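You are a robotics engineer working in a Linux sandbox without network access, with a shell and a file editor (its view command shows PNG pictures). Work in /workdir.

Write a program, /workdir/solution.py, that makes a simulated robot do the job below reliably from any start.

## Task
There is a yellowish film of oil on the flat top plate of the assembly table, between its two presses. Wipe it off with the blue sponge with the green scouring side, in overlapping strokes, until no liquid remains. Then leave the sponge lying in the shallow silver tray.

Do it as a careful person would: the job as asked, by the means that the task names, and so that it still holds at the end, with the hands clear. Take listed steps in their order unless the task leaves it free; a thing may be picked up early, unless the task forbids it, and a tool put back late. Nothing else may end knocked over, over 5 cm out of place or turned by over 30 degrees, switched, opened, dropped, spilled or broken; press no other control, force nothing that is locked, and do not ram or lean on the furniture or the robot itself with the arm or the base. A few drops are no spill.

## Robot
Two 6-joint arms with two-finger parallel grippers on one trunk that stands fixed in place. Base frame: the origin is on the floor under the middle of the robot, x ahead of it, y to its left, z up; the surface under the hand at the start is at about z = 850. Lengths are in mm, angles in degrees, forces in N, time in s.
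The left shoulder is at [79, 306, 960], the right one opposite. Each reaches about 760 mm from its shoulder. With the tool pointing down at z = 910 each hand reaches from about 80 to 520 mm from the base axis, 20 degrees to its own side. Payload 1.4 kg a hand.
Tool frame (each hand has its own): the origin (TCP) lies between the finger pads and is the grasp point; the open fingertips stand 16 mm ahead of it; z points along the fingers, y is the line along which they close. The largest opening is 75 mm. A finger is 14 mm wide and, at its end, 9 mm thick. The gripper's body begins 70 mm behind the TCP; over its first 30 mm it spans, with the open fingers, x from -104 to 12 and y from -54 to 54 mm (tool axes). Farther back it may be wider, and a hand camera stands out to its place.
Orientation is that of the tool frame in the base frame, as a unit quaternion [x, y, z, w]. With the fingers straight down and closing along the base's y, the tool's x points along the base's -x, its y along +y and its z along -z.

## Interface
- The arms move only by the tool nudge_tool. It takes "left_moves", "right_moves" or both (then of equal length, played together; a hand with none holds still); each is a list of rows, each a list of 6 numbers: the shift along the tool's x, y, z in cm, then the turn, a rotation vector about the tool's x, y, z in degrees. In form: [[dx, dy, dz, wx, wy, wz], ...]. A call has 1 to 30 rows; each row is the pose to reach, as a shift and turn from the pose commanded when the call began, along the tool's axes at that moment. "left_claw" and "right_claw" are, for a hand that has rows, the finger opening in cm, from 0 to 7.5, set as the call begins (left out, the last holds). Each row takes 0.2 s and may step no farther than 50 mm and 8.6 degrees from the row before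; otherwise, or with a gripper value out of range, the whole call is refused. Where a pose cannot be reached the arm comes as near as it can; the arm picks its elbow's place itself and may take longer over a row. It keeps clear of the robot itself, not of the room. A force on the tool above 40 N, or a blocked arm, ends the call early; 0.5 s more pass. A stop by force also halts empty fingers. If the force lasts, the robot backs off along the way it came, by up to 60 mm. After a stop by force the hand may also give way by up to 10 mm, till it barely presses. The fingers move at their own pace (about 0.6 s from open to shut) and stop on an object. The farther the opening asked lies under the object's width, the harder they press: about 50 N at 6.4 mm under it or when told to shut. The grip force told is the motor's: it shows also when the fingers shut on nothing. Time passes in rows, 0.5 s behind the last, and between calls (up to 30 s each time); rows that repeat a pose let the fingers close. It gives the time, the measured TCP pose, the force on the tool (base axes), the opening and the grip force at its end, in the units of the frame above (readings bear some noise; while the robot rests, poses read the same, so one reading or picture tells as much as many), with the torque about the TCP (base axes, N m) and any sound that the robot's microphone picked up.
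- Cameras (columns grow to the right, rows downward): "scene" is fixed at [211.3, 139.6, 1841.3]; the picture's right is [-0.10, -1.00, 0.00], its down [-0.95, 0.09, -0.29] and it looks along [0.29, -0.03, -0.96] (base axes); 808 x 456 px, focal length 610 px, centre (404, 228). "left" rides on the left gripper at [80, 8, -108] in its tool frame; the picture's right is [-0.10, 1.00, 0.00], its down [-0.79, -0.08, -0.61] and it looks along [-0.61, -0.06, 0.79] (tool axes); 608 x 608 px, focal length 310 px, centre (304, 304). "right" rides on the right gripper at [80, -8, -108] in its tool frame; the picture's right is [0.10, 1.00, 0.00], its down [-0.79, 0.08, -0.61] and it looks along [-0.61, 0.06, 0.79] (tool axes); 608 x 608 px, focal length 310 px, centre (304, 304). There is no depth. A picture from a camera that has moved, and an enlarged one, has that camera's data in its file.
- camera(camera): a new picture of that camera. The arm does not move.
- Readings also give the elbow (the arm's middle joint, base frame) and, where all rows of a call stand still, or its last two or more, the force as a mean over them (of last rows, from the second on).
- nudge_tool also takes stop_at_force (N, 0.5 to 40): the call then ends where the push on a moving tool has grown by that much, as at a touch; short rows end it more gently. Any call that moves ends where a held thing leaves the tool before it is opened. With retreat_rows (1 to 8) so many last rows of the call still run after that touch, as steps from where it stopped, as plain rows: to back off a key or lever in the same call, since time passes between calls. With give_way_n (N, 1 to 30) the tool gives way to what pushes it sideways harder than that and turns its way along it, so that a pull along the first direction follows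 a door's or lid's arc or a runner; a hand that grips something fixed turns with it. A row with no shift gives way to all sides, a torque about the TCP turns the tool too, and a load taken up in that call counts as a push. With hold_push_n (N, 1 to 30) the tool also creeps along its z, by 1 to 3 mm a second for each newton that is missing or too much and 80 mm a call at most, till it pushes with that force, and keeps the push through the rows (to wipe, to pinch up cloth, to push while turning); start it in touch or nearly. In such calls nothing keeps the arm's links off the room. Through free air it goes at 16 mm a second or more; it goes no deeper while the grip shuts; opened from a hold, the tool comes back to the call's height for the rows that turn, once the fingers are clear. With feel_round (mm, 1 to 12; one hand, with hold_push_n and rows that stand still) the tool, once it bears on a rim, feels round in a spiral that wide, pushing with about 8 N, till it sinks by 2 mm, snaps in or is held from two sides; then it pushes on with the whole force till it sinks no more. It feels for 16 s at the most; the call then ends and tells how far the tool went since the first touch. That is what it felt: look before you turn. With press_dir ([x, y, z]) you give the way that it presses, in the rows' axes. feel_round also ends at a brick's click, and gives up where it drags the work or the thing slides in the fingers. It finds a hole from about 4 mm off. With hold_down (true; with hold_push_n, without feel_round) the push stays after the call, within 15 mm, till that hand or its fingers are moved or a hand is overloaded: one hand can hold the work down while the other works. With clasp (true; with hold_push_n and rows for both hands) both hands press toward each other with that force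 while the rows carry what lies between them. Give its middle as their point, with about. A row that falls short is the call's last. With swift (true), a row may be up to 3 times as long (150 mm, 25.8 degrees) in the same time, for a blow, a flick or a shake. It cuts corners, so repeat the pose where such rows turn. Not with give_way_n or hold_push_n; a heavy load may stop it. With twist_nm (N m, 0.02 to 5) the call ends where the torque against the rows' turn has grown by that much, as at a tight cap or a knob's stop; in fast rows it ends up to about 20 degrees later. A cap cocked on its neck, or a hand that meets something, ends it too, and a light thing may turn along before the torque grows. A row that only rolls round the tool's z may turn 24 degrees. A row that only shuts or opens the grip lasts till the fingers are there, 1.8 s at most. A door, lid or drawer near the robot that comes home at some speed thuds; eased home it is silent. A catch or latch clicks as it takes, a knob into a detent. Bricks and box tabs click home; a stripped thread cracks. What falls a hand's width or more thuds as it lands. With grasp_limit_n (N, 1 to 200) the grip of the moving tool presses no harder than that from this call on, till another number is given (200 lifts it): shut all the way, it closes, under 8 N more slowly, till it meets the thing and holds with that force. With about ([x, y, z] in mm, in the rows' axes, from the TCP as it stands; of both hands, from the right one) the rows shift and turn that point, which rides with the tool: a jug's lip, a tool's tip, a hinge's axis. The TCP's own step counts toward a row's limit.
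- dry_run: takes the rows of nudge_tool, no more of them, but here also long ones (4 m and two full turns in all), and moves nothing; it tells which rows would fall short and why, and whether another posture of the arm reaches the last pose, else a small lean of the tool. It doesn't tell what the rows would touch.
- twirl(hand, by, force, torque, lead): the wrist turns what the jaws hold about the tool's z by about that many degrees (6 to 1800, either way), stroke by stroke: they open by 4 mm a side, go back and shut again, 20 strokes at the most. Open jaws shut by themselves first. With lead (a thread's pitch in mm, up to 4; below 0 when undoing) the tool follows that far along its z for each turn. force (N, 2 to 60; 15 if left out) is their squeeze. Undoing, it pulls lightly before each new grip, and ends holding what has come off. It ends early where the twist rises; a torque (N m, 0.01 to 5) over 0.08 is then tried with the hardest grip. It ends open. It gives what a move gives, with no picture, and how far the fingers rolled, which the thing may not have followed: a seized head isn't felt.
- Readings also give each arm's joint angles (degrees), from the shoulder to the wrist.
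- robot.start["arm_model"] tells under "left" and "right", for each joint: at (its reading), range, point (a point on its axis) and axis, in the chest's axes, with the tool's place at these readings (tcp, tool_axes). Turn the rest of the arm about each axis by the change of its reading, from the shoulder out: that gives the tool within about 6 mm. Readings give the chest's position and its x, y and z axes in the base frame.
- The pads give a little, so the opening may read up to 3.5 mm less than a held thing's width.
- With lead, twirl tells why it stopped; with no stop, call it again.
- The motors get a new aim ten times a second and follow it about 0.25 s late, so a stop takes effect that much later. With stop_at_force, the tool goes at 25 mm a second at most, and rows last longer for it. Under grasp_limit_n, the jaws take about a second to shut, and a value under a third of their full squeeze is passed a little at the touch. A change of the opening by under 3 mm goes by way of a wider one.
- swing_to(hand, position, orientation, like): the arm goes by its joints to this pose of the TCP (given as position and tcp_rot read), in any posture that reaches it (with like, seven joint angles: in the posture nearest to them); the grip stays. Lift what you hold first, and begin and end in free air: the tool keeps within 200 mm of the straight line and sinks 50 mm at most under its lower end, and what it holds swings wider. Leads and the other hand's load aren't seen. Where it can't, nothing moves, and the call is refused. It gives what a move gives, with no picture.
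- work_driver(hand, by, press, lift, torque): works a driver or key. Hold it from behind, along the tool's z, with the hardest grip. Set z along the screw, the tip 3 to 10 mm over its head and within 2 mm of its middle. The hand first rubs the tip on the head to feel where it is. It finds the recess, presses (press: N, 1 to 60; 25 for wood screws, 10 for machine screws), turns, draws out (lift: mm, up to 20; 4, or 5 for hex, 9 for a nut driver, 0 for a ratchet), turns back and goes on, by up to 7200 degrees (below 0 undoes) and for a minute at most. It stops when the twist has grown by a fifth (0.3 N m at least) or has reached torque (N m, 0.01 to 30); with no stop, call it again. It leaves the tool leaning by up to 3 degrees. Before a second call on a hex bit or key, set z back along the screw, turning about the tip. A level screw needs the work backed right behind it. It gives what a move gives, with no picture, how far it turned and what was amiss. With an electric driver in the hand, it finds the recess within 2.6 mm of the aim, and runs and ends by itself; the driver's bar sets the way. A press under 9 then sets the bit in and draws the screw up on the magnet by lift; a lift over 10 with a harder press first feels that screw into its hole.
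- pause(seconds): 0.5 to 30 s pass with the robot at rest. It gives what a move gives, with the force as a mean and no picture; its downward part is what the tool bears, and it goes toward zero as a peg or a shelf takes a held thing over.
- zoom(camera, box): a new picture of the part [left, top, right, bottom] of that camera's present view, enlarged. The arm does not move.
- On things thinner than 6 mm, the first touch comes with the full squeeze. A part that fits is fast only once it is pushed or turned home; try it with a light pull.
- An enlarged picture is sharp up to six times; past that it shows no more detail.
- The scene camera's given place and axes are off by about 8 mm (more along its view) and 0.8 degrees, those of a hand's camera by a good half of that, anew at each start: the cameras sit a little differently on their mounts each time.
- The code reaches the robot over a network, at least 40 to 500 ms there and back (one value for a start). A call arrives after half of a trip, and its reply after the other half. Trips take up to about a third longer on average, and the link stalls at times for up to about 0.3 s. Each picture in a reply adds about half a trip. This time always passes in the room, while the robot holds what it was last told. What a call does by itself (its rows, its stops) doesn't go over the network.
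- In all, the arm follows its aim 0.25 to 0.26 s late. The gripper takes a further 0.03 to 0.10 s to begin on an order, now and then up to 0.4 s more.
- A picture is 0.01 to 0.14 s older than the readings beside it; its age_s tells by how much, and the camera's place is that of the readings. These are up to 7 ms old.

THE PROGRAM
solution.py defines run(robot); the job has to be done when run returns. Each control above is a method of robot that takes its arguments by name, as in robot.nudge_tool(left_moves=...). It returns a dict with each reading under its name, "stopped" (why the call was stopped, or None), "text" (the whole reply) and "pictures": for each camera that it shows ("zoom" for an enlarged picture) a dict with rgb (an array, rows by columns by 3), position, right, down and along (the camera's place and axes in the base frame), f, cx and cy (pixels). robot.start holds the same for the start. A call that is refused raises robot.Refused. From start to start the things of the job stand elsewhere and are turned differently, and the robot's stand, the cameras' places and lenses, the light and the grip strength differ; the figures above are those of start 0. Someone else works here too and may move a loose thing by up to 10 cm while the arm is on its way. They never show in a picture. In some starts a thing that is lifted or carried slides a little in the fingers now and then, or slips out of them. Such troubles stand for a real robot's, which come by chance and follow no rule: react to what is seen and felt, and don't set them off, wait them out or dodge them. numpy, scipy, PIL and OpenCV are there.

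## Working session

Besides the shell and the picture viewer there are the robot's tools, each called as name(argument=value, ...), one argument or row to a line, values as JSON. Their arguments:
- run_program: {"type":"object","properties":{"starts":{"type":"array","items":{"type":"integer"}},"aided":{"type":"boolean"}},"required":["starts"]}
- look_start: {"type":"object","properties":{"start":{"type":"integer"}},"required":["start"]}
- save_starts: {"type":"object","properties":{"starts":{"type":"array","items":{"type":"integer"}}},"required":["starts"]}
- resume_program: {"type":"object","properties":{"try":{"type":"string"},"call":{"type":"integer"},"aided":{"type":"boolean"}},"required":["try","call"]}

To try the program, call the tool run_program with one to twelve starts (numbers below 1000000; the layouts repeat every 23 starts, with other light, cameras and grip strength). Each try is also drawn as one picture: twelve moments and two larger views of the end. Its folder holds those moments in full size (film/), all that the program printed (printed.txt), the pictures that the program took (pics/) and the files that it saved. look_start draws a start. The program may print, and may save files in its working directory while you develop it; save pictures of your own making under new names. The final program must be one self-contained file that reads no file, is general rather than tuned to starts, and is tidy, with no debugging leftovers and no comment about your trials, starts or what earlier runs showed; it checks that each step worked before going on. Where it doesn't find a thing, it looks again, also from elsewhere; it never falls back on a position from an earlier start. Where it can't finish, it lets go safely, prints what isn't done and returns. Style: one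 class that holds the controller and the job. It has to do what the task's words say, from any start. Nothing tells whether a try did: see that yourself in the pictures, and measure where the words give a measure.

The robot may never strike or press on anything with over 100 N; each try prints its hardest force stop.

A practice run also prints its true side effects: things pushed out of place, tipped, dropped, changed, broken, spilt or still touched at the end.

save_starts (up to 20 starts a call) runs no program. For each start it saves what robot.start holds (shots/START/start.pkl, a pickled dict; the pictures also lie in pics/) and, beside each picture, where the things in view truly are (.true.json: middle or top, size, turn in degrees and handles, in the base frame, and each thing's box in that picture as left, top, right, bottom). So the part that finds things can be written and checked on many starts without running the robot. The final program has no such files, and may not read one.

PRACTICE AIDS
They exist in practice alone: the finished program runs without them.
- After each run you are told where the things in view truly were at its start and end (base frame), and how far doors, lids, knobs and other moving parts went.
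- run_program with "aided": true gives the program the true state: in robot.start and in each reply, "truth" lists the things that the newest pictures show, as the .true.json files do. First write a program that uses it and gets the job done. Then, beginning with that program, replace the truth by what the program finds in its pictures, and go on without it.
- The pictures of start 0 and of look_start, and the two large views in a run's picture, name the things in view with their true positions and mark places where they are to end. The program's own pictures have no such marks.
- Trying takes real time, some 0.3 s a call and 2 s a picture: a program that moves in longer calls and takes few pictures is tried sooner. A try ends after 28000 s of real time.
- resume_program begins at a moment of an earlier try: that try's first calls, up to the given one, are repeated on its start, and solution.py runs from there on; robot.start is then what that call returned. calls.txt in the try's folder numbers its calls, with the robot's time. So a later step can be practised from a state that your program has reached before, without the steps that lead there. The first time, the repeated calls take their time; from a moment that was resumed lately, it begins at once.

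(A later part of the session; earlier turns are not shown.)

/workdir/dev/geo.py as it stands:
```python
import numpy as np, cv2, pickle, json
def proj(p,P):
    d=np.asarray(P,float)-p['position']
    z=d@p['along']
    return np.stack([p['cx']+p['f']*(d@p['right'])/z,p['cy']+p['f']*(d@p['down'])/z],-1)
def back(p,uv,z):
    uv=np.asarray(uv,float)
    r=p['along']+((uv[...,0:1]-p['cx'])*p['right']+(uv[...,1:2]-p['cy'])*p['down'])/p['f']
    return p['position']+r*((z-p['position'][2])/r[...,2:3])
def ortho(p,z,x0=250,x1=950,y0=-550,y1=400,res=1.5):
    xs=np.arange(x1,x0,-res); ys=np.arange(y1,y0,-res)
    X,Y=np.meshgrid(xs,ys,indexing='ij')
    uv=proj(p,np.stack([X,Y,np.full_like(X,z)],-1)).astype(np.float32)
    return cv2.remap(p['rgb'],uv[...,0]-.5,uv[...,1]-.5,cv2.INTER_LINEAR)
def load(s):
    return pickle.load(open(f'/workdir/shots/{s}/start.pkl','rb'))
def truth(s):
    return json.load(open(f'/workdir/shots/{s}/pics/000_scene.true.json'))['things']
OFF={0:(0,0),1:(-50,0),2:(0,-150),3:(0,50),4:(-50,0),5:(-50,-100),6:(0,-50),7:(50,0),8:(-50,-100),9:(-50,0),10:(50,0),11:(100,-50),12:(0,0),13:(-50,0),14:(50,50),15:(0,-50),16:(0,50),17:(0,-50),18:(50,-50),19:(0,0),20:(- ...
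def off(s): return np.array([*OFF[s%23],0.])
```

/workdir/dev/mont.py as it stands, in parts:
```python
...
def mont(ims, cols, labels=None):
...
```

View /workdir/dev/m1040.png

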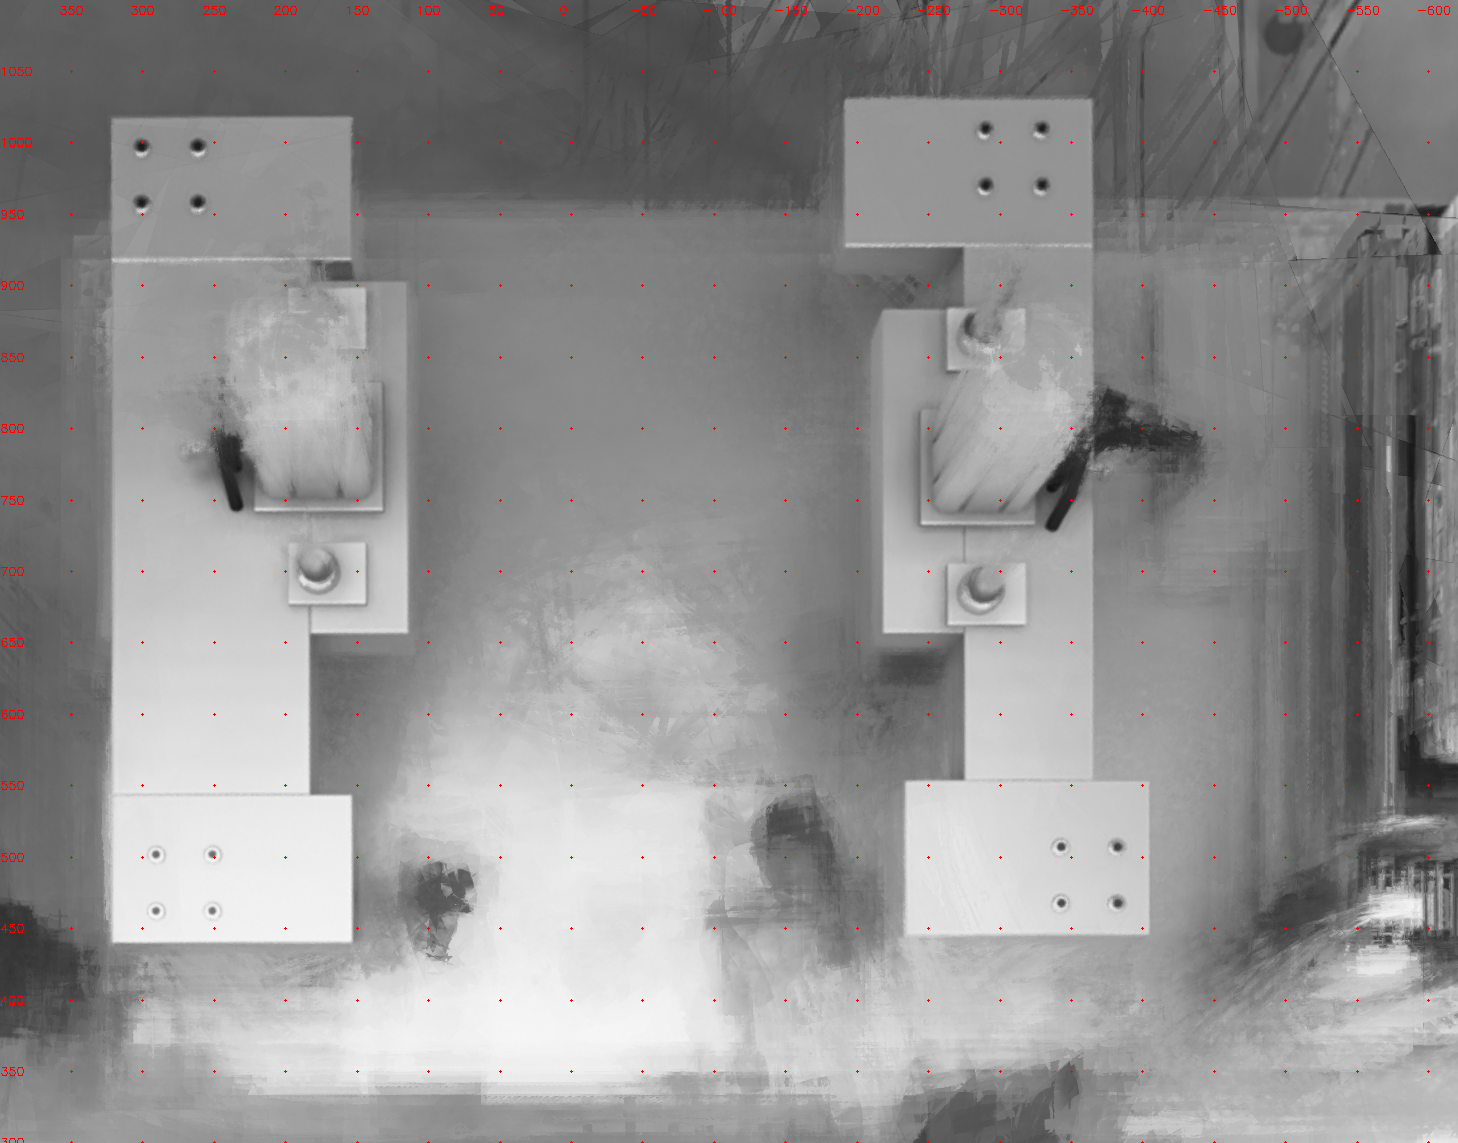

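View /workdir/dev/m862.png

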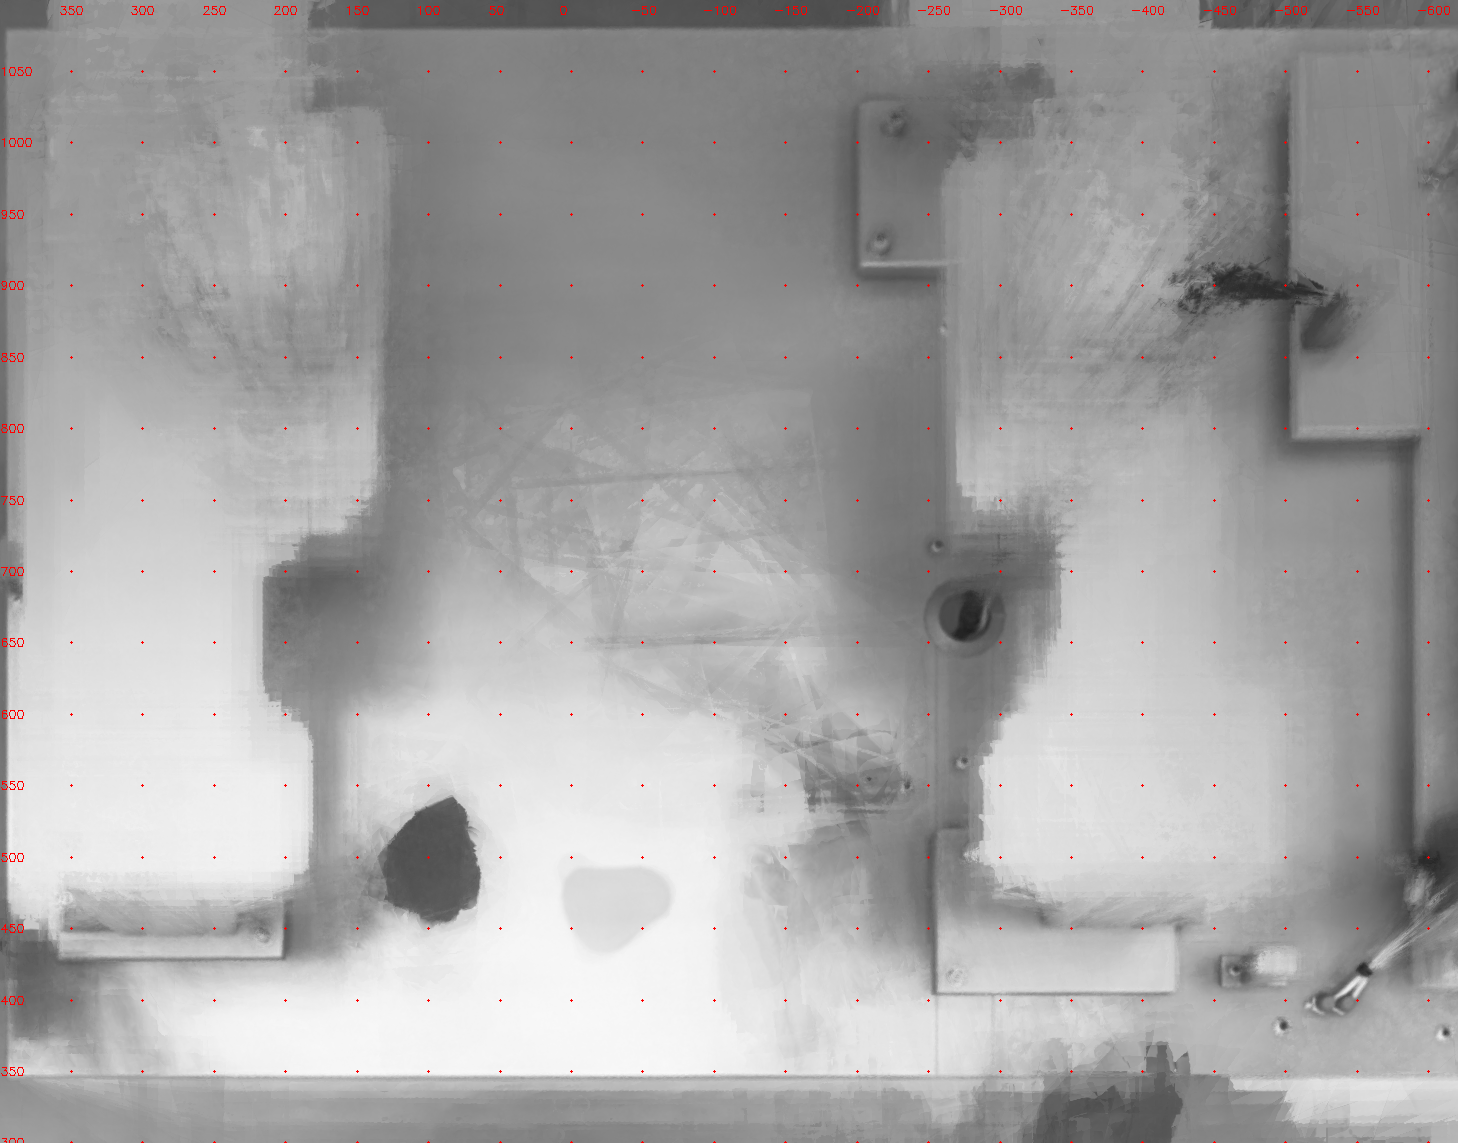

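```bash
cd /workdir/dev; cat >> geo.py <<'E'
from PIL import Image
def pic(path):
    path=path.replace('.png','')
    p=json.load(open(path+'.json'))
    for k in('position','right','down','along'): p[k]=np.array(p[k])
    p['rgb']=np.array(Image.open(path+'.png').convert('RGB'))
    return p
E
python3 - <<'E'
from geo import *
p=pic('../runs/003_start0/pics/008_zoom')
h=cv2.cvtColor(p['rgb'],cv2.COLOR_RGB2HSV)
m=((h[...,0]>45)&(h[...,0]<85)&(h[...,1]>70)).astype(np.uint8)
c=max(cv2.findContours(m,cv2.RETR_EXTERNAL,cv2.CHAIN_APPROX_NONE)[0],key=cv2.contourArea)[:,0]+.5
print(cv2.minAreaRect(back(p,c,880)[:,:2].astype(np.float32)))
cams=pickle.load(open('cams.pkl','rb'))
for s in range(52):
    p=cams[s]
    h=cv2.cvtColor(p['rgb'],cv2.COLOR_RGB2HSV)
    m=((h[...,0]>50)&(h[...,0]<85)&(h[...,1]>70)).astype(np.uint8)
    c=max(cv2.findContours(m,cv2.RETR_EXTERNAL,cv2.CHAIN_APPROX_NONE)[0],key=cv2.contourArea)[:,0]+.5
    r=cv2.minAreaRect(back(p,c,880)[:,:2].astype(np.float32))
    t=truth(s)[0]; C=np.array(t['corners']); e=[C[(i+1)%4]-C[i] for i in range(4)]; L=[np.hypot(*v[:2]) for v in e]; v=e[int(np.argmax(L))]
    print(s,np.round(np.array(r[0])+off(s)[:2]-t['centre'][:2],1),np.round(sorted(r[1]),1),np.round(L),round(np.degrees(np.arctan2(v[1],v[0]))%180),np.array(t['centre'])-off(s),t['top_z'])
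E
```

```text
((450.2196350097656, 91.7865219116211), (93.26895904541016, 64.35289001464844), 66.8084716796875)
0 [-1.9 -0.9] [63.8 94. ] [60. 89. 60. 89.] 65 [459. 102. 866.] 882.0
1 [-4.3  1.1] [62.6 93.3] [60. 90. 60. 90.] 84 [504. 110. 866.] 882.0
2 [-4.4 -0. ] [63.2 93.2] [60. 89. 59. 89.] 70 [502. 117. 866.] 882.0
3 [-3.   0.2] [63.4 93.6] [89. 59. 89. 59.] 137 [495.  97. 866.] 882.0
4 [-3.1 -0.5] [65.3 94.3] [89. 60. 89. 60.] 175 [516. 108. 866.] 882.0
5 [-4.3  0.5] [58.7 88.4] [60. 89. 60. 89.] 23 [492.  85. 866.] 882.0
6 [-6.2 -2.9] [60.1 89.9] [89. 59. 89. 59.] 133 [514. 114. 866.] 882.0
7 [-1.5 -0.1] [62.2 92.9] [89. 60. 90. 60.] 94 [387.  88. 866.] 882.0
8 [-2.4  0.4] [63.6 94.1] [59. 89. 60. 89.] 18 [507. 103. 866.] 882.0
9 [-4.   0.3] [60.  88.4] [89. 60. 89. 60.] 95 [400. 110. 866.] 882.0
10 [-3.2 -0.7] [58.7 92. ] [90. 60. 90. 60.] 135 [493. 105. 866.] 882.0
11 [-1.6 -2.2] [64.2 93.3] [60. 90. 60. 90.] 24 [488.  81. 866.] 882.0
12 [-3.4 -0.4] [62.9 90.7] [90. 59. 90. 59.] 105 [566.  61. 866.] 882.0
13 [-1.5  1. ] [62.8 91.2] [89. 60. 89. 60.] 131 [391. 118. 866.] 882.0
14 [-2.7  1.2] [62.6 92.4] [90. 60. 90. 60.] 129 [463.  90. 866.] 882.0
15 [-3.5 -1.4] [64.2 91.5] [90. 60. 90. 60.] 176 [536. 107. 866.] 882.0
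16 [-4.3 -1.7] [63.7 94.8] [90. 59. 90. 59.] 159 [467. 101. 866.] 882.0
17 [-3.2 -0. ] [62.2 90.9] [90. 59. 90. 59.] 111 [501. 104. 866.] 882.0
18 [-3.4  0.4] [63.2 91.6] [60. 89. 60. 89.] 10 [509.  73. 866.] 882.0
19 [-3.1  0.1] [63.5 94.2] [89. 60. 89. 60.] 175 [457. 100. 866.] 882.0
20 [-3.5  0.3] [63.1 90.9] [60. 90. 60. 90.] 1 [502.  82. 866.] 882.0
21 [-5.1 -3.4] [62.8 85.1] [60. 90. 60. 90.] 44 [465. 120. 866.] 882.0
22 [-2.8 -0. ] [62.  93.6] [89. 60. 89. 60.] 175 [444.  82. 866.] 882.0
23 [-6.  -1.4] [63.7 94.3] [60. 89. 60. 89.] 65 [459. 102. 866.] 882.0
24 [-4.3  0.7] [63.9 94.8] [60. 90. 60. 90.] 84 [504. 110. 866.] 882.0
25 [-3.7 -0.4] [62.5 89.9] [60. 89. 59. 89.] 70 [502. 117. 866.] 882.0
26 [-4.2 -0.4] [63.1 91.4] [89. 59. 89. 59.] 137 [495.  97. 866.] 882.0
27 [-3.9 -0.6] [59.8 92.4] [89. 60. 89. 60.] 175 [516. 108. 866.] 882.0
28 [-2.5 -1.3] [63.4 92.4] [60. 89. 60. 89.] 23 [492.  85. 866.] 882.0
29 [-4.9 -0.1] [64.9 94. ] [89. 59. 89. 59.] 133 [514. 114. 866.] 882.0
30 [-1.9 -0.6] [63.2 92.3] [89. 60. 90. 60.] 94 [387.  88. 866.] 882.0
31 [-2.6  0.2] [59.1 89.7] [59. 89. 60. 89.] 18 [507. 103. 866.] 882.0
32 [-2.9  0.2] [61.6 92.5] [89. 60. 89. 60.] 95 [400. 110. 866.] 882.0
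33 [-2.5 -1.3] [63.3 93.7] [90. 60. 90. 60.] 135 [493. 105. 866.] 882.0
34 [-1.9 -1.1] [65.3 93.4] [60. 90. 60. 90.] 24 [488.  81. 866.] 882.0
35 [-2.2 -0.3] [64.4 94.9] [90. 59. 90. 59.] 105 [566.  61. 866.] 882.0
36 [-2.9  1. ] [66.8 91.9] [89. 60. 89. 60.] 131 [391. 118. 866.] 882.0
37 [-4.1  0.5] [64.8 93.4] [90. 60. 90. 60.] 129 [463.  90. 866.] 882.0
38 [-3.9 -0.2] [64.6 93.5] [90. 60. 90. 60.] 176 [536. 107. 866.] 882.0
39 [-3.5  1. ] [63.7 91.7] [90. 59. 90. 59.] 159 [467. 101. 866.] 882.0
40 [-3.5  0.2] [63.8 94.3] [90. 59. 90. 59.] 111 [501. 104. 866.] 882.0
41 [-3.2  0.3] [66.1 94.4] [60. 89. 60. 89.] 10 [509.  73. 866.] 882.0
42 [-3.3  1.7] [44.7 86.9] [89. 60. 89. 60.] 175 [457. 100. 866.] 882.0
43 [-3.5  0.7] [61.8 92.9] [60. 90. 60. 90.] 1 [502.  82. 866.] 882.0
44 [-4.3  0.1] [60.7 91.2] [60. 90. 60. 90.] 44 [465. 120. 866.] 882.0
45 [-3.1  0.1] [62.4 92.7] [89. 60. 89. 60.] 175 [444.  82. 866.] 882.0
46 [-2.7 -0.4] [63.5 91.5] [60. 89. 60. 89.] 65 [459. 102. 866.] 882.0
47 [-4.7  0. ] [60.9 92.9] [60. 90. 60. 90.] 84 [504. 110. 866.] 882.0
48 [-2.6 -1.6] [63.9 92.1] [60. 89. 59. 89.] 70 [502. 117. 866.] 882.0
49 [-3.5  2.2] [65.5 93.6] [89. 59. 89. 59.] 137 [495.  97. 866.] 882.0
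50 [-4.8  0.5] [63.7 91.8] [89. 60. 89. 60.] 175 [516. 108. 866.] 882.0
51 [-3.6 -0.9] [60.5 89.5] [60. 89. 60. 89.] 23 [492.  85. 866.] 882.0
```

```bash
cd /workdir; cat > solution.py <<'E'
import numpy as np, pickle
from scipy.spatial.transform import Rotation as Rot
def ori(az,tilt,roll=0):
    return Rot.from_euler('z',az,degrees=True)*Rot.from_euler('y',-tilt,degrees=True)*Rot.from_quat([0,1,0,0])*Rot.from_euler('z',roll,degrees=True)
def run(robot):
    log=[]
    robot.nudge_tool(right_moves=[[2*i,2*i,-.8*i,0,0,0] for i in range(1,6)])
    def look(p,R,claw=None):
        r=robot.swing_to(hand='right',position=p,orientation=list(R.as_quat()))
        if claw is not None: r=robot.nudge_tool(right_moves=[[0]*6]*4,right_claw=claw)
        s=robot.start['pictures']['scene']
        c=np.array(r['right_position'])-Rot.from_quat(r['right_tcp_rot']).apply([20,0,110])
        d=c-s['position']; u=404+610*d@s['right']/(d@s['along']); v=228+610*d@s['down']/(d@s['along'])
        v=min(v,456-130)
        z=robot.zoom(camera='scene',box=[int(u-200),int(v-130),int(u+200),int(v+130)])
        log.append((r,z['pictures']['zoom']))
        print(r['right_position'],r['right_joint angles'])
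    look([450,0,1050],ori(70,85,90))
    look([450,0,1050],ori(70,85,0))
    look([450,0,1050],ori(70,85,0),0)
    look([450,0,1050],ori(70,85,-90),6)
    pickle.dump(log,open('log.pkl','wb'))
E
```

```text
(no output)
```

run_program(
  starts=[4],
  aided=true,
)

```text
start 4: the program ran to its end; ended at 11 s after 11 calls; force stops 0; side effects: sponge was laid on the spill, not wiped over it; picture: runs/005_start4/film.png
truly, at the start (base frame, mm): sponge middle [466.0, 108.0, 866.0]; weighing tray top [666.0, -73.0, 854.0], turned -86.0 degrees; weighing tray middle [666.0, -73.0, 858.0], turned -86.0 degrees; right press ram middle [728.0, -286.0, 948.0], slid to 0.0 (shut 0.0, open 50.0); left press ram middle [745.0, 180.0, 950.0], slid to 0.0 (shut 0.0, open 50.0)
truly, at the end (base frame, mm): sponge middle [466.0, 108.0, 866.0]; weighing tray top [666.0, -73.0, 854.0], turned -86.0 degrees; weighing tray middle [666.0, -73.0, 858.0], turned -86.0 degrees; left press ram middle [745.0, 180.0, 950.0], slid to 0.0 (shut 0.0, open 50.0); right press ram middle [728.0, -286.0, 948.0], slid to 0.0 (shut 0.0, open 50.0)
truly, parts that move: right press ram slides from 0 (shut) to 50 (open) mm: 0 at the start, 0 to 0 on the way, 0 at the end; left press ram slides from 0 (shut) to 50 (open) mm: 0 at the start, 0 to 0 on the way, 0 at the end
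[452.5, 1.1, 1045.6] [19.1, 20.5, 0.0, 115.7, -37.8, 39.6, 83.8]
[452.0, 0.8, 1048.5] [23.7, 9.9, 0.0, 118.2, -30.8, 43.8, -5.0]
[452.0, 0.1, 1048.0] [23.7, 9.9, 0.0, 118.3, -30.8, 43.7, -4.9]
[451.6, -0.1, 1046.9] [28.5, 8.2, 0.0, 131.9, -42.9, 48.7, -94.2]
```

```bash
cd /workdir/dev; python3 - <<'E'
from geo import *; from mont import mont
from scipy.spatial.transform import Rotation as Rot
log=pickle.load(open('../runs/005_start4/log.pkl','rb'))
ims=[]
for k,(r,p) in enumerate(log):
    R=Rot.from_quat(r['right_tcp_rot']); t=np.array(r['right_position'])
    res=.5
    A,B=np.meshgrid(np.arange(-150,150,res),np.arange(50,-330,-res),indexing='ij')
    if k in(0,3): L=np.stack([A,0*A,B],-1)
    else: L=np.stack([0*A-44,A,B],-1)
    uv=proj(p,R.apply(L.reshape(-1,3)).reshape(L.shape)+t).astype(np.float32)
    o=cv2.remap(p['rgb'],uv[...,0],uv[...,1],cv2.INTER_LINEAR)
    o=(255*(o/255.)**.6).astype(np.uint8)
    for a in range(-150,150,25):
        for b in range(50,-330,-25): cv2.circle(o,(int((50-b)/res),int((a+150)/res)),1,(255,0,0),-1)
        cv2.putText(o,str(a),(0,int((a+150)/res)+4),0,.4,(255,0,0))
    for b in range(0,-330,-50): cv2.putText(o,str(b),(int((50-b)/res)-10,24),0,.4,(255,0,0))
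    ims.append(o)
mont(ims,2).save('a.png')
E
```

```text
(no output)
```

View /workdir/dev/a.png

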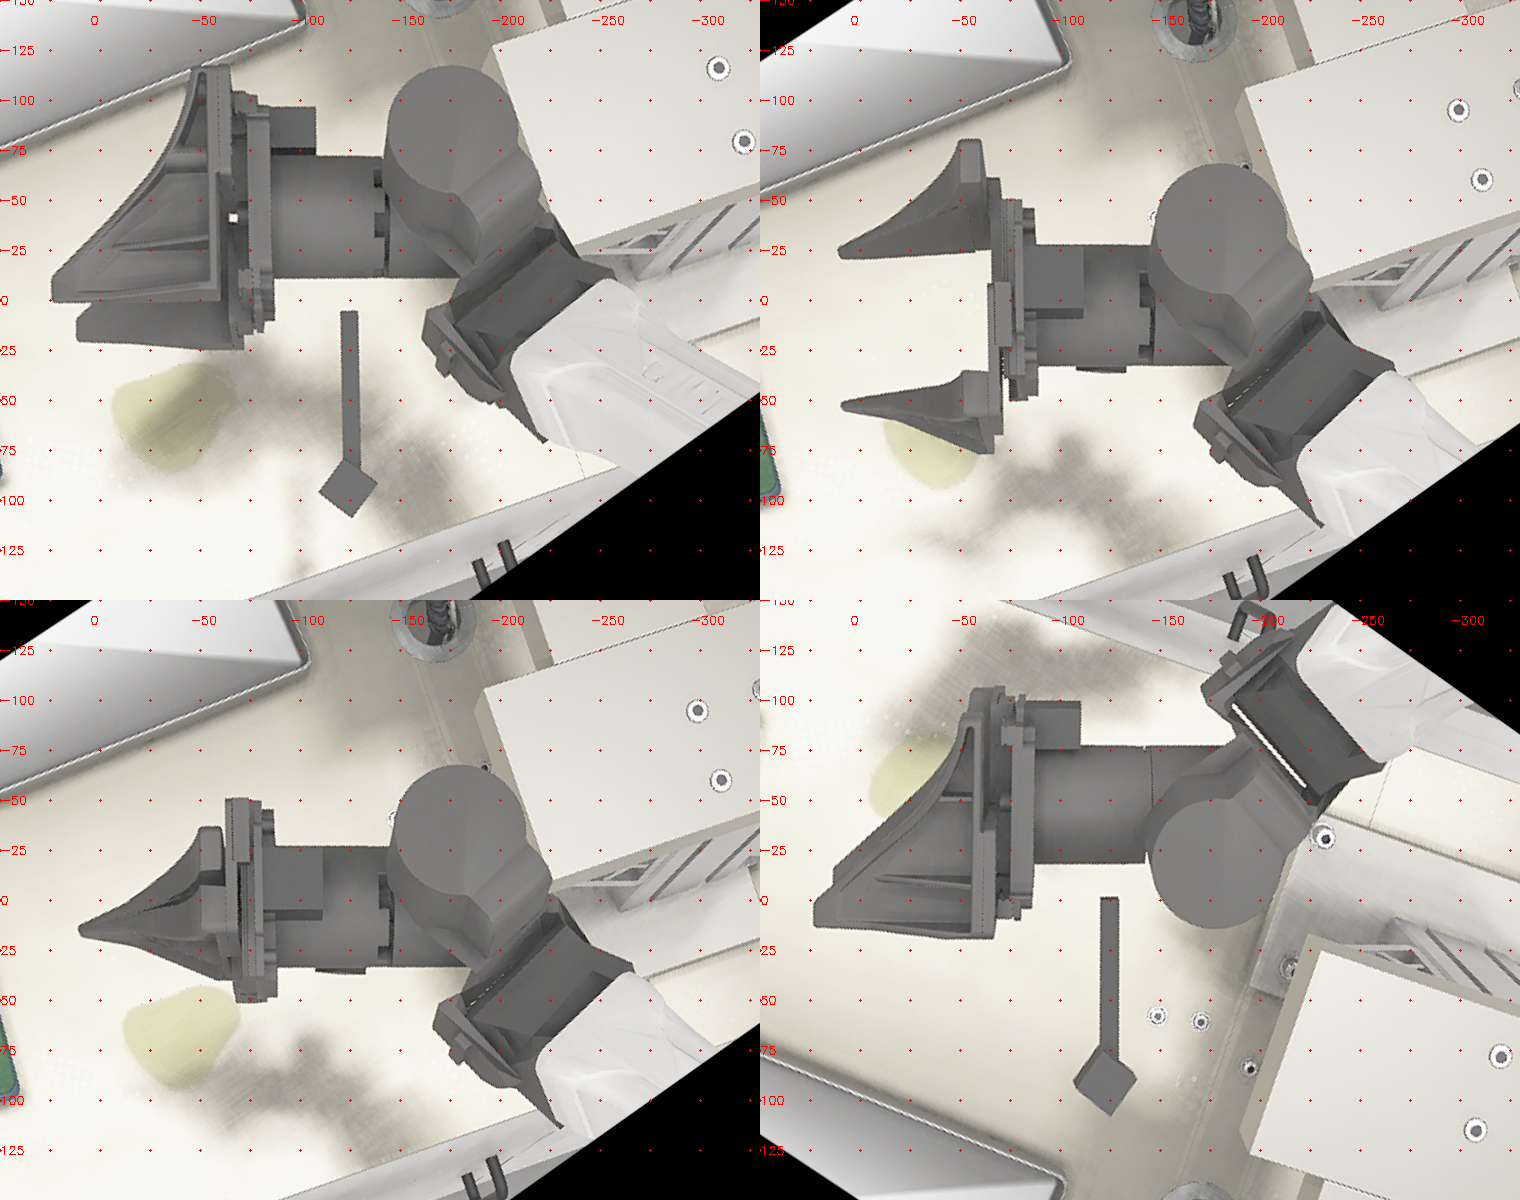

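```bash
cd /workdir/dev; cat > kin.py <<'E'
import numpy as np
from scipy.spatial.transform import Rotation as Rot
def ori(az,tilt,side=0.):
    az,tilt,side=np.broadcast_arrays(*[np.radians(np.asarray(a,float)) for a in(az,tilt,side)])
    R=Rot.from_euler('ZXY',np.stack([az,side,np.pi-tilt],-1).reshape(-1,3)).as_matrix()
    return R.reshape(az.shape+(3,3))
L1,L2,L3,WR=264.0,252.1,74.1,np.array([-44.,0,-166.3])
LO=np.array([-148,-88,16,-88,2,-118.]);HI=np.array([173,118,175,88,178,118.])
def ik(hand,p,R):
    sg=1 if hand=='left' else -1
    base=np.array([60,300*sg,960.])
    W=p+R@WR
    d=W-base; a=np.arctan2(d[...,1],d[...,0])
    e=np.stack([np.cos(a),np.sin(a),0*a],-1); n=np.stack([-np.sin(a),np.cos(a),0*a],-1); up=np.array([0,0,1.])
    z=R[...,2]
    pitch=np.arctan2((z*e).sum(-1),z[...,2])%(2*np.pi)
    q5=np.arcsin(np.clip((z*n).sum(-1),-1,1))
    dd=np.sin(pitch)[...,None]*e+np.cos(pitch)[...,None]*up
    m=np.cross(dd,n)   # J5 axis, outward for a hand that points down
    J4=W-L3*dd; S=base+20*e
    v=J4-S; r=(v*e).sum(-1); h=v[...,2]; D=np.hypot(r,h)
    c=(D*D-L1*L1-L2*L2)/(2*L1*L2)
    bend=np.arccos(np.clip(c,-1,1))
    q2=np.arctan2(r,h)-np.arctan2(L2*np.sin(bend),L1+L2*np.cos(bend))
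    q3=bend+np.radians(13.77)
    q4=pitch-q2-q3
    x=R[...,0]
    q6=np.arctan2((np.cross(-m,x)*z).sum(-1),-(m*x).sum(-1))
    q=np.degrees(np.stack([-sg*a,q2,q3,q4,np.pi/2+sg*q5,sg*q6],-1))
    E=S+L1*(np.sin(q2)[...,None]*e+np.cos(q2)[...,None]*up)
    return q,D,dict(S=S,E=E,J4=J4,W=W,m=m,n=n)
if __name__=='__main__':
    from geo import *
    for s in(0,3,9,20):
        d=load(s)
        for h in('left','right'):
            q,D,k=ik(h,np.array(d[h+'_position']),Rot.from_quat(d[h+'_tcp_rot']).as_matrix())
            print(q.round(1),d[h+'_joint angles'],k['E'].round(),d[h+'_elbow'])
    for r,_ in pickle.load(open('../runs/005_start4/log.pkl','rb')):
        h='right';q,D,k=ik(h,np.array(r[h+'_position']),Rot.from_quat(r[h+'_tcp_rot']).as_matrix()); print(q.round(1),r[h+'_joint angles'],k['m'].round(2))
    print(ori(45,35).round(2), (Rot.from_euler('z',45,degrees=True)*Rot.from_euler('y',-35,degrees=True)*Rot.from_quat([0,1,0,0])).as_matrix().round(2))
    import glob
    TR={}
    for s in range(52):
        for f in glob.glob(f'../shots/{s}/pics/*.true.json'):
            for t in json.load(open(f))['things']:
                if t['name']=='weighing tray' and 'top' in t: TR[s%23]=(t['top'][0],t['top'][1],t['yaw'])
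    print(TR,len(TR))
E
python3 kin.py
```

```text
[-16.5  25.9  94.   60.1  89.4  17.2] [-16.5, 26.0, 0.0, 94.0, 60.1, 89.4, -17.2] [ 190.  338. 1197.] [190.8, 339.2, 1198.3]
[ 13.2  50.8  53.9  73.7  89.5 -12.4] [13.2, 50.8, 0.0, 54.0, 73.7, 89.5, 12.4] [ 279. -249. 1127.] [279.1, -247.0, 1127.3]
[-15.4   7.3 118.9  53.4  89.7  16. ] [-15.4, 7.2, 0.0, 119.0, 53.4, 89.7, -16.1] [ 112.  314. 1222.] [114.0, 311.4, 1221.7]
[-15.3   7.2 119.   53.2  90.1  15.9] [-15.4, 7.3, 0.0, 119.0, 53.2, 90.0, -16.0] [ 111. -314. 1222.] [111.2, -313.4, 1223.0]
[-19.3  15.2  89.2  79.5  83.4  25.5] [-19.3, 15.2, 0.0, 89.2, 79.5, 83.4, -25.5] [ 144.  330. 1215.] [145.4, 327.0, 1214.9]
[ 13.4  50.9  53.5  73.7  89.8 -12.3] [13.4, 50.8, 0.0, 53.7, 73.5, 89.8, 12.3] [ 279. -248. 1127.] [277.1, -248.5, 1127.4]
[-36.2   1.5  90.8  88.2  90.2  35.9] [-36.2, 1.5, 0.0, 90.8, 88.2, 90.2, -35.9] [  82.  316. 1224.] [80.5, 315.6, 1224.6]
[-15.4   7.3 119.   53.2  89.9  15.9] [-15.4, 7.3, 0.0, 119.0, 53.2, 89.9, -15.9] [ 112. -314. 1222.] [111.0, -314.4, 1222.0]
[ 19.1  20.6 115.7 -37.9  39.5 -83.8] [19.1, 20.5, 0.0, 115.7, -37.8, 39.6, 83.8] [0.14 0.05 0.99]
[ 23.7   9.9 118.3 -31.   43.8   4.9] [23.7, 9.9, 0.0, 118.2, -30.8, 43.8, -5.0] [0.11 0.05 0.99]
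[ 23.7   9.9 118.3 -30.8  43.7   4.9] [23.7, 9.9, 0.0, 118.3, -30.8, 43.7, -4.9] [0.12 0.05 0.99]
[ 28.5   8.1 131.8 -42.7  48.7  94.2] [28.5, 8.2, 0.0, 131.9, -42.9, 48.7, -94.2] [0.11 0.06 0.99]
[[-0.58 -0.71  0.41]
 [-0.58  0.71  0.41]
 [-0.57  0.   -0.82]] [[-0.58 -0.71  0.41]
 [-0.58  0.71  0.41]
 [-0.57 -0.   -0.82]]
{0: (650.0, -79.0, 88.0), 1: (658.0, -46.0, -131.0), 2: (768.0, -217.0, 97.0), 3: (597.0, -77.0, 89.0), 4: (666.0, -73.0, -86.0), 5: (716.0, -63.0, 8.0), 6: (716.0, -147.0, -87.0), 7: (651.0, -141.0, -86.0), 8: (726.0, -138.0, -64.0), 9: (624.0, -132.0, 97.0), 10: (701.0, -157.0, -128.0), 11: (759.0, -186.0, -109.0), 12: (676.0, -123.0, 37.0), 13: (675.0, -93.0, -122.0), 14: (721.0, 137.0, 9.0), 15: (696.0, 27.0, -105.0), 16: (712.0, 22.0, 151.0), 17: (701.0, 45.0, 147.0), 18: (748.0, -134.0, -162.0), 19: (654.0, -48.0, -47.0), 20: (678.0, 0.0, 172.0), 21: (759.0, -167.0, -59.0), 22: (707.0, 74.0, -103.0)} 23
```

```bash
cd /workdir/dev; sed -i 's/np.pi\/2+sg\*q5,sg\*q6/np.pi\/2+sg*q5,-sg*q6/' kin.py; cat >> geo.py <<'E'
TRAY={0: (650.0, -79.0, 88.0), 1: (658.0, -46.0, -131.0), 2: (768.0, -217.0, 97.0), 3: (597.0, -77.0, 89.0), 4: (666.0, -73.0, -86.0), 5: (716.0, -63.0, 8.0), 6: (716.0, -147.0, -87.0), 7: (651.0, -141.0, -86.0), 8: (726.0, -138.0, -64.0), 9: (624.0, -132.0, 97.0), 10: (701.0, -157.0, -128.0), 11: (759.0, -186.0, -109.0), 12: (676.0, -123.0, 37.0), 13: (675.0, -93.0, -122.0), 14: (721.0, 137.0, 9.0), 15: (696.0, 27.0, -105.0), 16: (712.0, 22.0, 151.0), 17: (701.0, 45.0, 147.0), 18: (748.0, -134.0, -162.0), 19: (654.0, -48.0, -47.0), 20: (678.0, 0.0, 172.0), 21: (759.0, -167.0, -59.0), 22: (707.0, 74.0, -103.0)}
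def sponge_of(t):
    t=[x for x in t if x['name']=='sponge'][0]
    C=np.array(t['corners']); e=[C[(i+1)%4]-C[i] for i in range(4)]; L=[np.hypot(*v[:2]) for v in e]; v=e[int(np.argmax(L))]
    return np.array(t['centre']),np.degrees(np.arctan2(v[1],v[0]))%180
E
cat > enum1.py <<'E'
from geo import *; from kin import *
BOX=np.array([[440,544,153,321,1005,1040],[440,545,195,330,850,1040],[430,545,201,358,850,875],[544,918,183,321,1005,1040],[657,902,114,240,925,1040],[680,880,135,240,1040,1150],
 [446,553,-404,-234,1005,1040],[430,530,-410,-285,850,1040],[405,520,-423,-256,850,875],[553,928,-365,-275,1005,1040],[657,882,-365,-218,925,1040],[665,880,-330,-245,1040,1150]],float)
BOX[:,:2]+=3
HAND=np.array([(0,s*42,8,8) for s in(-1,1)]+[(x,s*62,-56,14) for x in(0,-45,-92) for s in(-1,1)]+[(-25,s*50,-20,12) for s in(-1,1)]+[(x,s*40,-76,14) for x in(0,-45,-92) for s in(-1,1)]+[(-85,0,-98,16)]+[(-44,0,z,31) for z in(-110,-140,-170)]+[(92,0,-124,16),(45,0,-124,6)],float)
def clear(hand,p,R,o):
    q,D,k=ik(hand,p,R)
    pts=p[...,None,:]+np.einsum('...ij,kj->...ki',R,HAND[:,:3]); rad=list(HAND[:,3])
    u=k['J4']-k['E']
    ex=[(k['W']+45*k['m'],36),(k['W']+75*k['m'],36),(k['J4'],42),((k['J4']+k['W'])/2+35*k['m'],36)]+[(k['E']+f*u,38) for f in(.4,.6,.8)]
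    pts=np.concatenate([pts,np.stack([e[0] for e in ex],-2)],-2); rad=np.array(rad+[e[1] for e in ex])
    pp=(pts-o)[...,None,:]
    d=np.linalg.norm(np.maximum(np.maximum(BOX[:,0::2]-pp,pp-BOX[:,1::2]),0),axis=-1).min(-1)-rad
    jm=np.minimum(q-LO,HI-q); jm[...,2]=q[...,2]-13.77-10
    return d.min(-1),jm.min(-1),(pts[...,2]-rad)[...,2:].min(-1)-850
if __name__=='__main__':
  tilts=np.arange(-20,47,5)
  for s in range(23):
    c,yaw=sponge_of(truth(s)); o=off(s)
    print('layout',s,'sponge',c[:2],round(yaw),'tray',TRAY[s],'off',o[:2])
    for hand in('right','left'):
        def row(P,A):
            out=''
            for t in tilts:
                R=ori(A,t); d,j,g=clear(hand,P,R,o)
                ok=(j>2)&(g>10)
                out+='%4d'%min(99,d[ok].max()) if ok.any() else '   .'
            return out
        A=np.array([yaw,yaw+180]*3); of=np.repeat([0,-10,-20],2)
        P=c+of[:,None]*np.stack([np.cos(np.radians(A)),np.sin(np.radians(A)),0*A],-1)+[0,0,4]
        g=row(P,A)
        tx,ty,tw=TRAY[s]; PP=[];AA=[]
        for a in np.arange(-90,91,10):
            r=np.radians(a-tw); hx=47.5*abs(np.cos(r))+32.5*abs(np.sin(r)); hy=47.5*abs(np.sin(r))+32.5*abs(np.cos(r))
            mx=110-hx-10; my=55-hy-8
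            if my<0: continue
            for u in np.linspace(-mx,mx,7):
                for v in(-my,0,my):
                    w=np.radians(tw); PP.append([tx+u*np.cos(w)-v*np.sin(w)-10*np.cos(np.radians(a)),ty+u*np.sin(w)+v*np.cos(w)-10*np.sin(np.radians(a)),880]); AA.append(a)
        print('  ',hand[0],g,' |',row(np.array(PP),np.array(AA))[32:])
E
python3 enum1.py
```

```text
layout 0 sponge [459. 102.] 65 tray (650.0, -79.0, 88.0) off [0. 0.]
   r    .   .   .   .   .   .   .   .   6  14  15  20  28  37  |    .   .   .   .   .   .
   l   -5 -16 -16 -12  -3   0   5   9  14  14  15  20  28  37  |    .   .   .   .   .   .
layout 1 sponge [454. 110.] 84 tray (658.0, -46.0, -131.0) off [-50.   0.]
   r    .   .   .   .   .   .   .   .   .  13  14  19  25  29  |    .   .   .  41  48  49
   l  -16 -16 -16 -12 -11  -2   3   3   5  -3 -31 -31 -31 -36  |    .   .   .   .   .   .
layout 2 sponge [502. -33.] 70 tray (768.0, -217.0, 97.0) off [   0. -150.]
   r    .   .   .   .   .   . -16  -8  -1   5   9   9  13  17  |    .   .   .   .   .   .
   l    .   .   .   .   .   .   .   .   .   .   .   .   .   .  |    .   .   .   .   .   .
layout 3 sponge [495. 147.] 137 tray (597.0, -77.0, 89.0) off [ 0. 50.]
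   r    .   .   .   .   .   .   .   .   .   .   .   .   .   .  |    .   .   .   0  20  22
   l    .   .   .   5   9  13  17  21  13   3  -7 -17 -21 -26  |    .   .   .   .   .   .
layout 4 sponge [466. 108.] 175 tray (666.0, -73.0, -86.0) off [-50.   0.]
   r    .   .   .   .   .   .   .   .   .   .   . -24 -27 -25  |    .   .   .   .   .   .
   l    .   .   .  10  11  10  10   9   9   9   8   7   5   3  |    .   .   .   .   .   .
layout 5 sponge [442. -15.] 23 tray (716.0, -63.0, 8.0) off [ -50. -100.]
   r    .   .   .   .  -4  -4  -6   2  10  18  18  19  19  17  |    .   .   .   .  17  19
   l   34  29  26  31  33  35  15  17  20  19  18  19  19  17  |    .   .   .   .   .   .
layout 6 sponge [514.  64.] 133 tray (716.0, -147.0, -87.0) off [  0. -50.]
   r    .   .   .   .   .   .   .   .   .   .   .   .   .   .  |    .   .   .   .   .   .
   l    .   .   .   .   .   .   2   0  -3 -15 -26 -31 -31 -27  |    .   .   .   .   .   .
layout 7 sponge [437.  88.] 94 tray (651.0, -141.0, -86.0) off [50.  0.]
   r    .   .   .   .   .   .   .   .  17  31  35  38  42  49  |    .   .   .   .   .   .
   l  -23  45  45  46  47  48  48  48  36  21   7  -5 -16 -30  |    .   .   .   .   .   .
layout 8 sponge [457.   3.] 18 tray (726.0, -138.0, -64.0) off [ -50. -100.]
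   r    .   .   .   .   . -15 -12  -8  -5   0   5   7   7   7  |    .   .   .   .   .   .
   l   20   .   .   .   .   6   4   2   4   6   9   7   7   7  |    .   .   .   .   .   .
layout 9 sponge [350. 110.] 95 tray (624.0, -132.0, 97.0) off [-50.   0.]
   r    .   .   .   .   . -31 -24 -18  -6   8  15  20  26  30  |    .   .   .   .   .   .
   l   32  33  34  36  37  37  37  29  15   0 -14 -24 -24 -27  |    .   .   .   .   .   .
layout 10 sponge [543. 105.] 135 tray (701.0, -157.0, -128.0) off [50.  0.]
   r    .   .   .   .   .   .   .   .   .   .   .   .   .   .  |    .   .   .   . -26 -21
   l    .   .   .   .   .   .  11  16   5  -5 -16 -26 -27 -27  |    .   .   .   .   .   .
layout 11 sponge [588.  31.] 24 tray (759.0, -186.0, -109.0) off [100. -50.]
   r    .   .   .   .   .   .   .   .   .   .   .  22  20  19  |    .   .   .   .   .   .
   l    .   .   .   .   .   .   .   .   .   .   .   .  20  19  |    .   .   .   .   .   .
layout 12 sponge [566.  61.] 105 tray (676.0, -123.0, 37.0) off [0. 0.]
   r    .   .   .   .   .   .   .   .   .   .   .   .   .   .  |    .   .   7   9  11  19
   l    .   .   .   .   .   .   .   .   . -16 -16 -16 -16 -25  |    .   .   .   .   .   .
layout 13 sponge [341. 118.] 131 tray (675.0, -93.0, -122.0) off [-50.   0.]
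   r   19   8  -2 -14 -26 -10 -13 -23 -28 -20  -8   3  15  15  |    .   .   .   0   9  15
   l   36  32  29  25  22  19  17  16  15  15  16  18  16  14  |    .   .   .   .   .   .
layout 14 sponge [513. 140.] 129 tray (721.0, 137.0, 9.0) off [50. 50.]
   r    .   .   .   .   .   .   .   .   .   .   .   .   .   .  |    .   .   .   .   .   .
   l    .   .   .   .  20  26  28  31  19   7  -2  -6 -17 -22  |    .   .   .   .  15  25
layout 15 sponge [536.  57.] 176 tray (696.0, 27.0, -105.0) off [  0. -50.]
   r    .   .   .   .   .   .   .   .   .   .   . -17 -18 -20  |    .   .   .   .   .   .
   l    .   .   .   .   .   .   .  10  10  10  10  10   9   3  |    .   .   .   .   .   .
layout 16 sponge [467. 151.] 159 tray (712.0, 22.0, 151.0) off [ 0. 50.]
   r    .   .   .   .   .   .   .   .   .   .   .   .   .   .  |    .   .   .   .   .   .
   l    .   .   .  24  22  20  18  16  15   9   9   8   5   6  |    .   .   .   .   .  39
layout 17 sponge [501.  54.] 111 tray (701.0, 45.0, 147.0) off [  0. -50.]
   r    .   .   .   .   .   .   .   .   .   .   .   .   .   .  |    .   .   .   .   .   .
   l    .   .   .   .   . -16 -16 -16 -16 -16 -25 -31 -31 -32  |    .   .   .   . -14 -14
layout 18 sponge [559.  23.] 10 tray (748.0, -134.0, -162.0) off [ 50. -50.]
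   r    .   .   .   .   .   .   .   .   .   .  24  25  22  21  |    .   .   .   .   .  52
   l    .   .   .   .   .   .   .   .   .  30  28  25  22  21  |    .   .   .   .   .   .
layout 19 sponge [457. 100.] 175 tray (654.0, -48.0, -47.0) off [0. 0.]
   r    .   .   .   .   .   .   .   .   .   . -16  -7   4   6  |    .   .   .   .   .   .
   l    .   .   .  18  19  18  18  19  19  18  14  11   9   7  |    .   .   .   .  33  39
layout 20 sponge [452. 182.] 1 tray (678.0, 0.0, 172.0) off [-50. 100.]
   r    .   .   .   .   .   .   .   .   .   .   .   .   .   .  |    .   .   .   .   .  19
   l    .   .  24  33  36  36  36  36  32  26  24  22  20  17  |    .   .   .   .  58  60
layout 21 sponge [465.  70.] 44 tray (759.0, -167.0, -59.0) off [  0. -50.]
   r    .   .   .   .   .   .   . -14 -14 -11  -5   0   4   8  |    .   .   .   .   .   .
   l  -13 -16 -16 -12  -5 -10  -4  -5  -9 -11  -5   0   4   8  |    .   .   .   .   .   .
layout 22 sponge [494. 132.] 175 tray (707.0, 74.0, -103.0) off [50. 50.]
   r    .   .   .   .   .   .   .   .   .   .   .   .   .  17  |    .   .   .   .   .   .
   l    .   .   .   .  37  38  38  38  34  30  27  24  21  18  |    .   .   .   .   .   .
```

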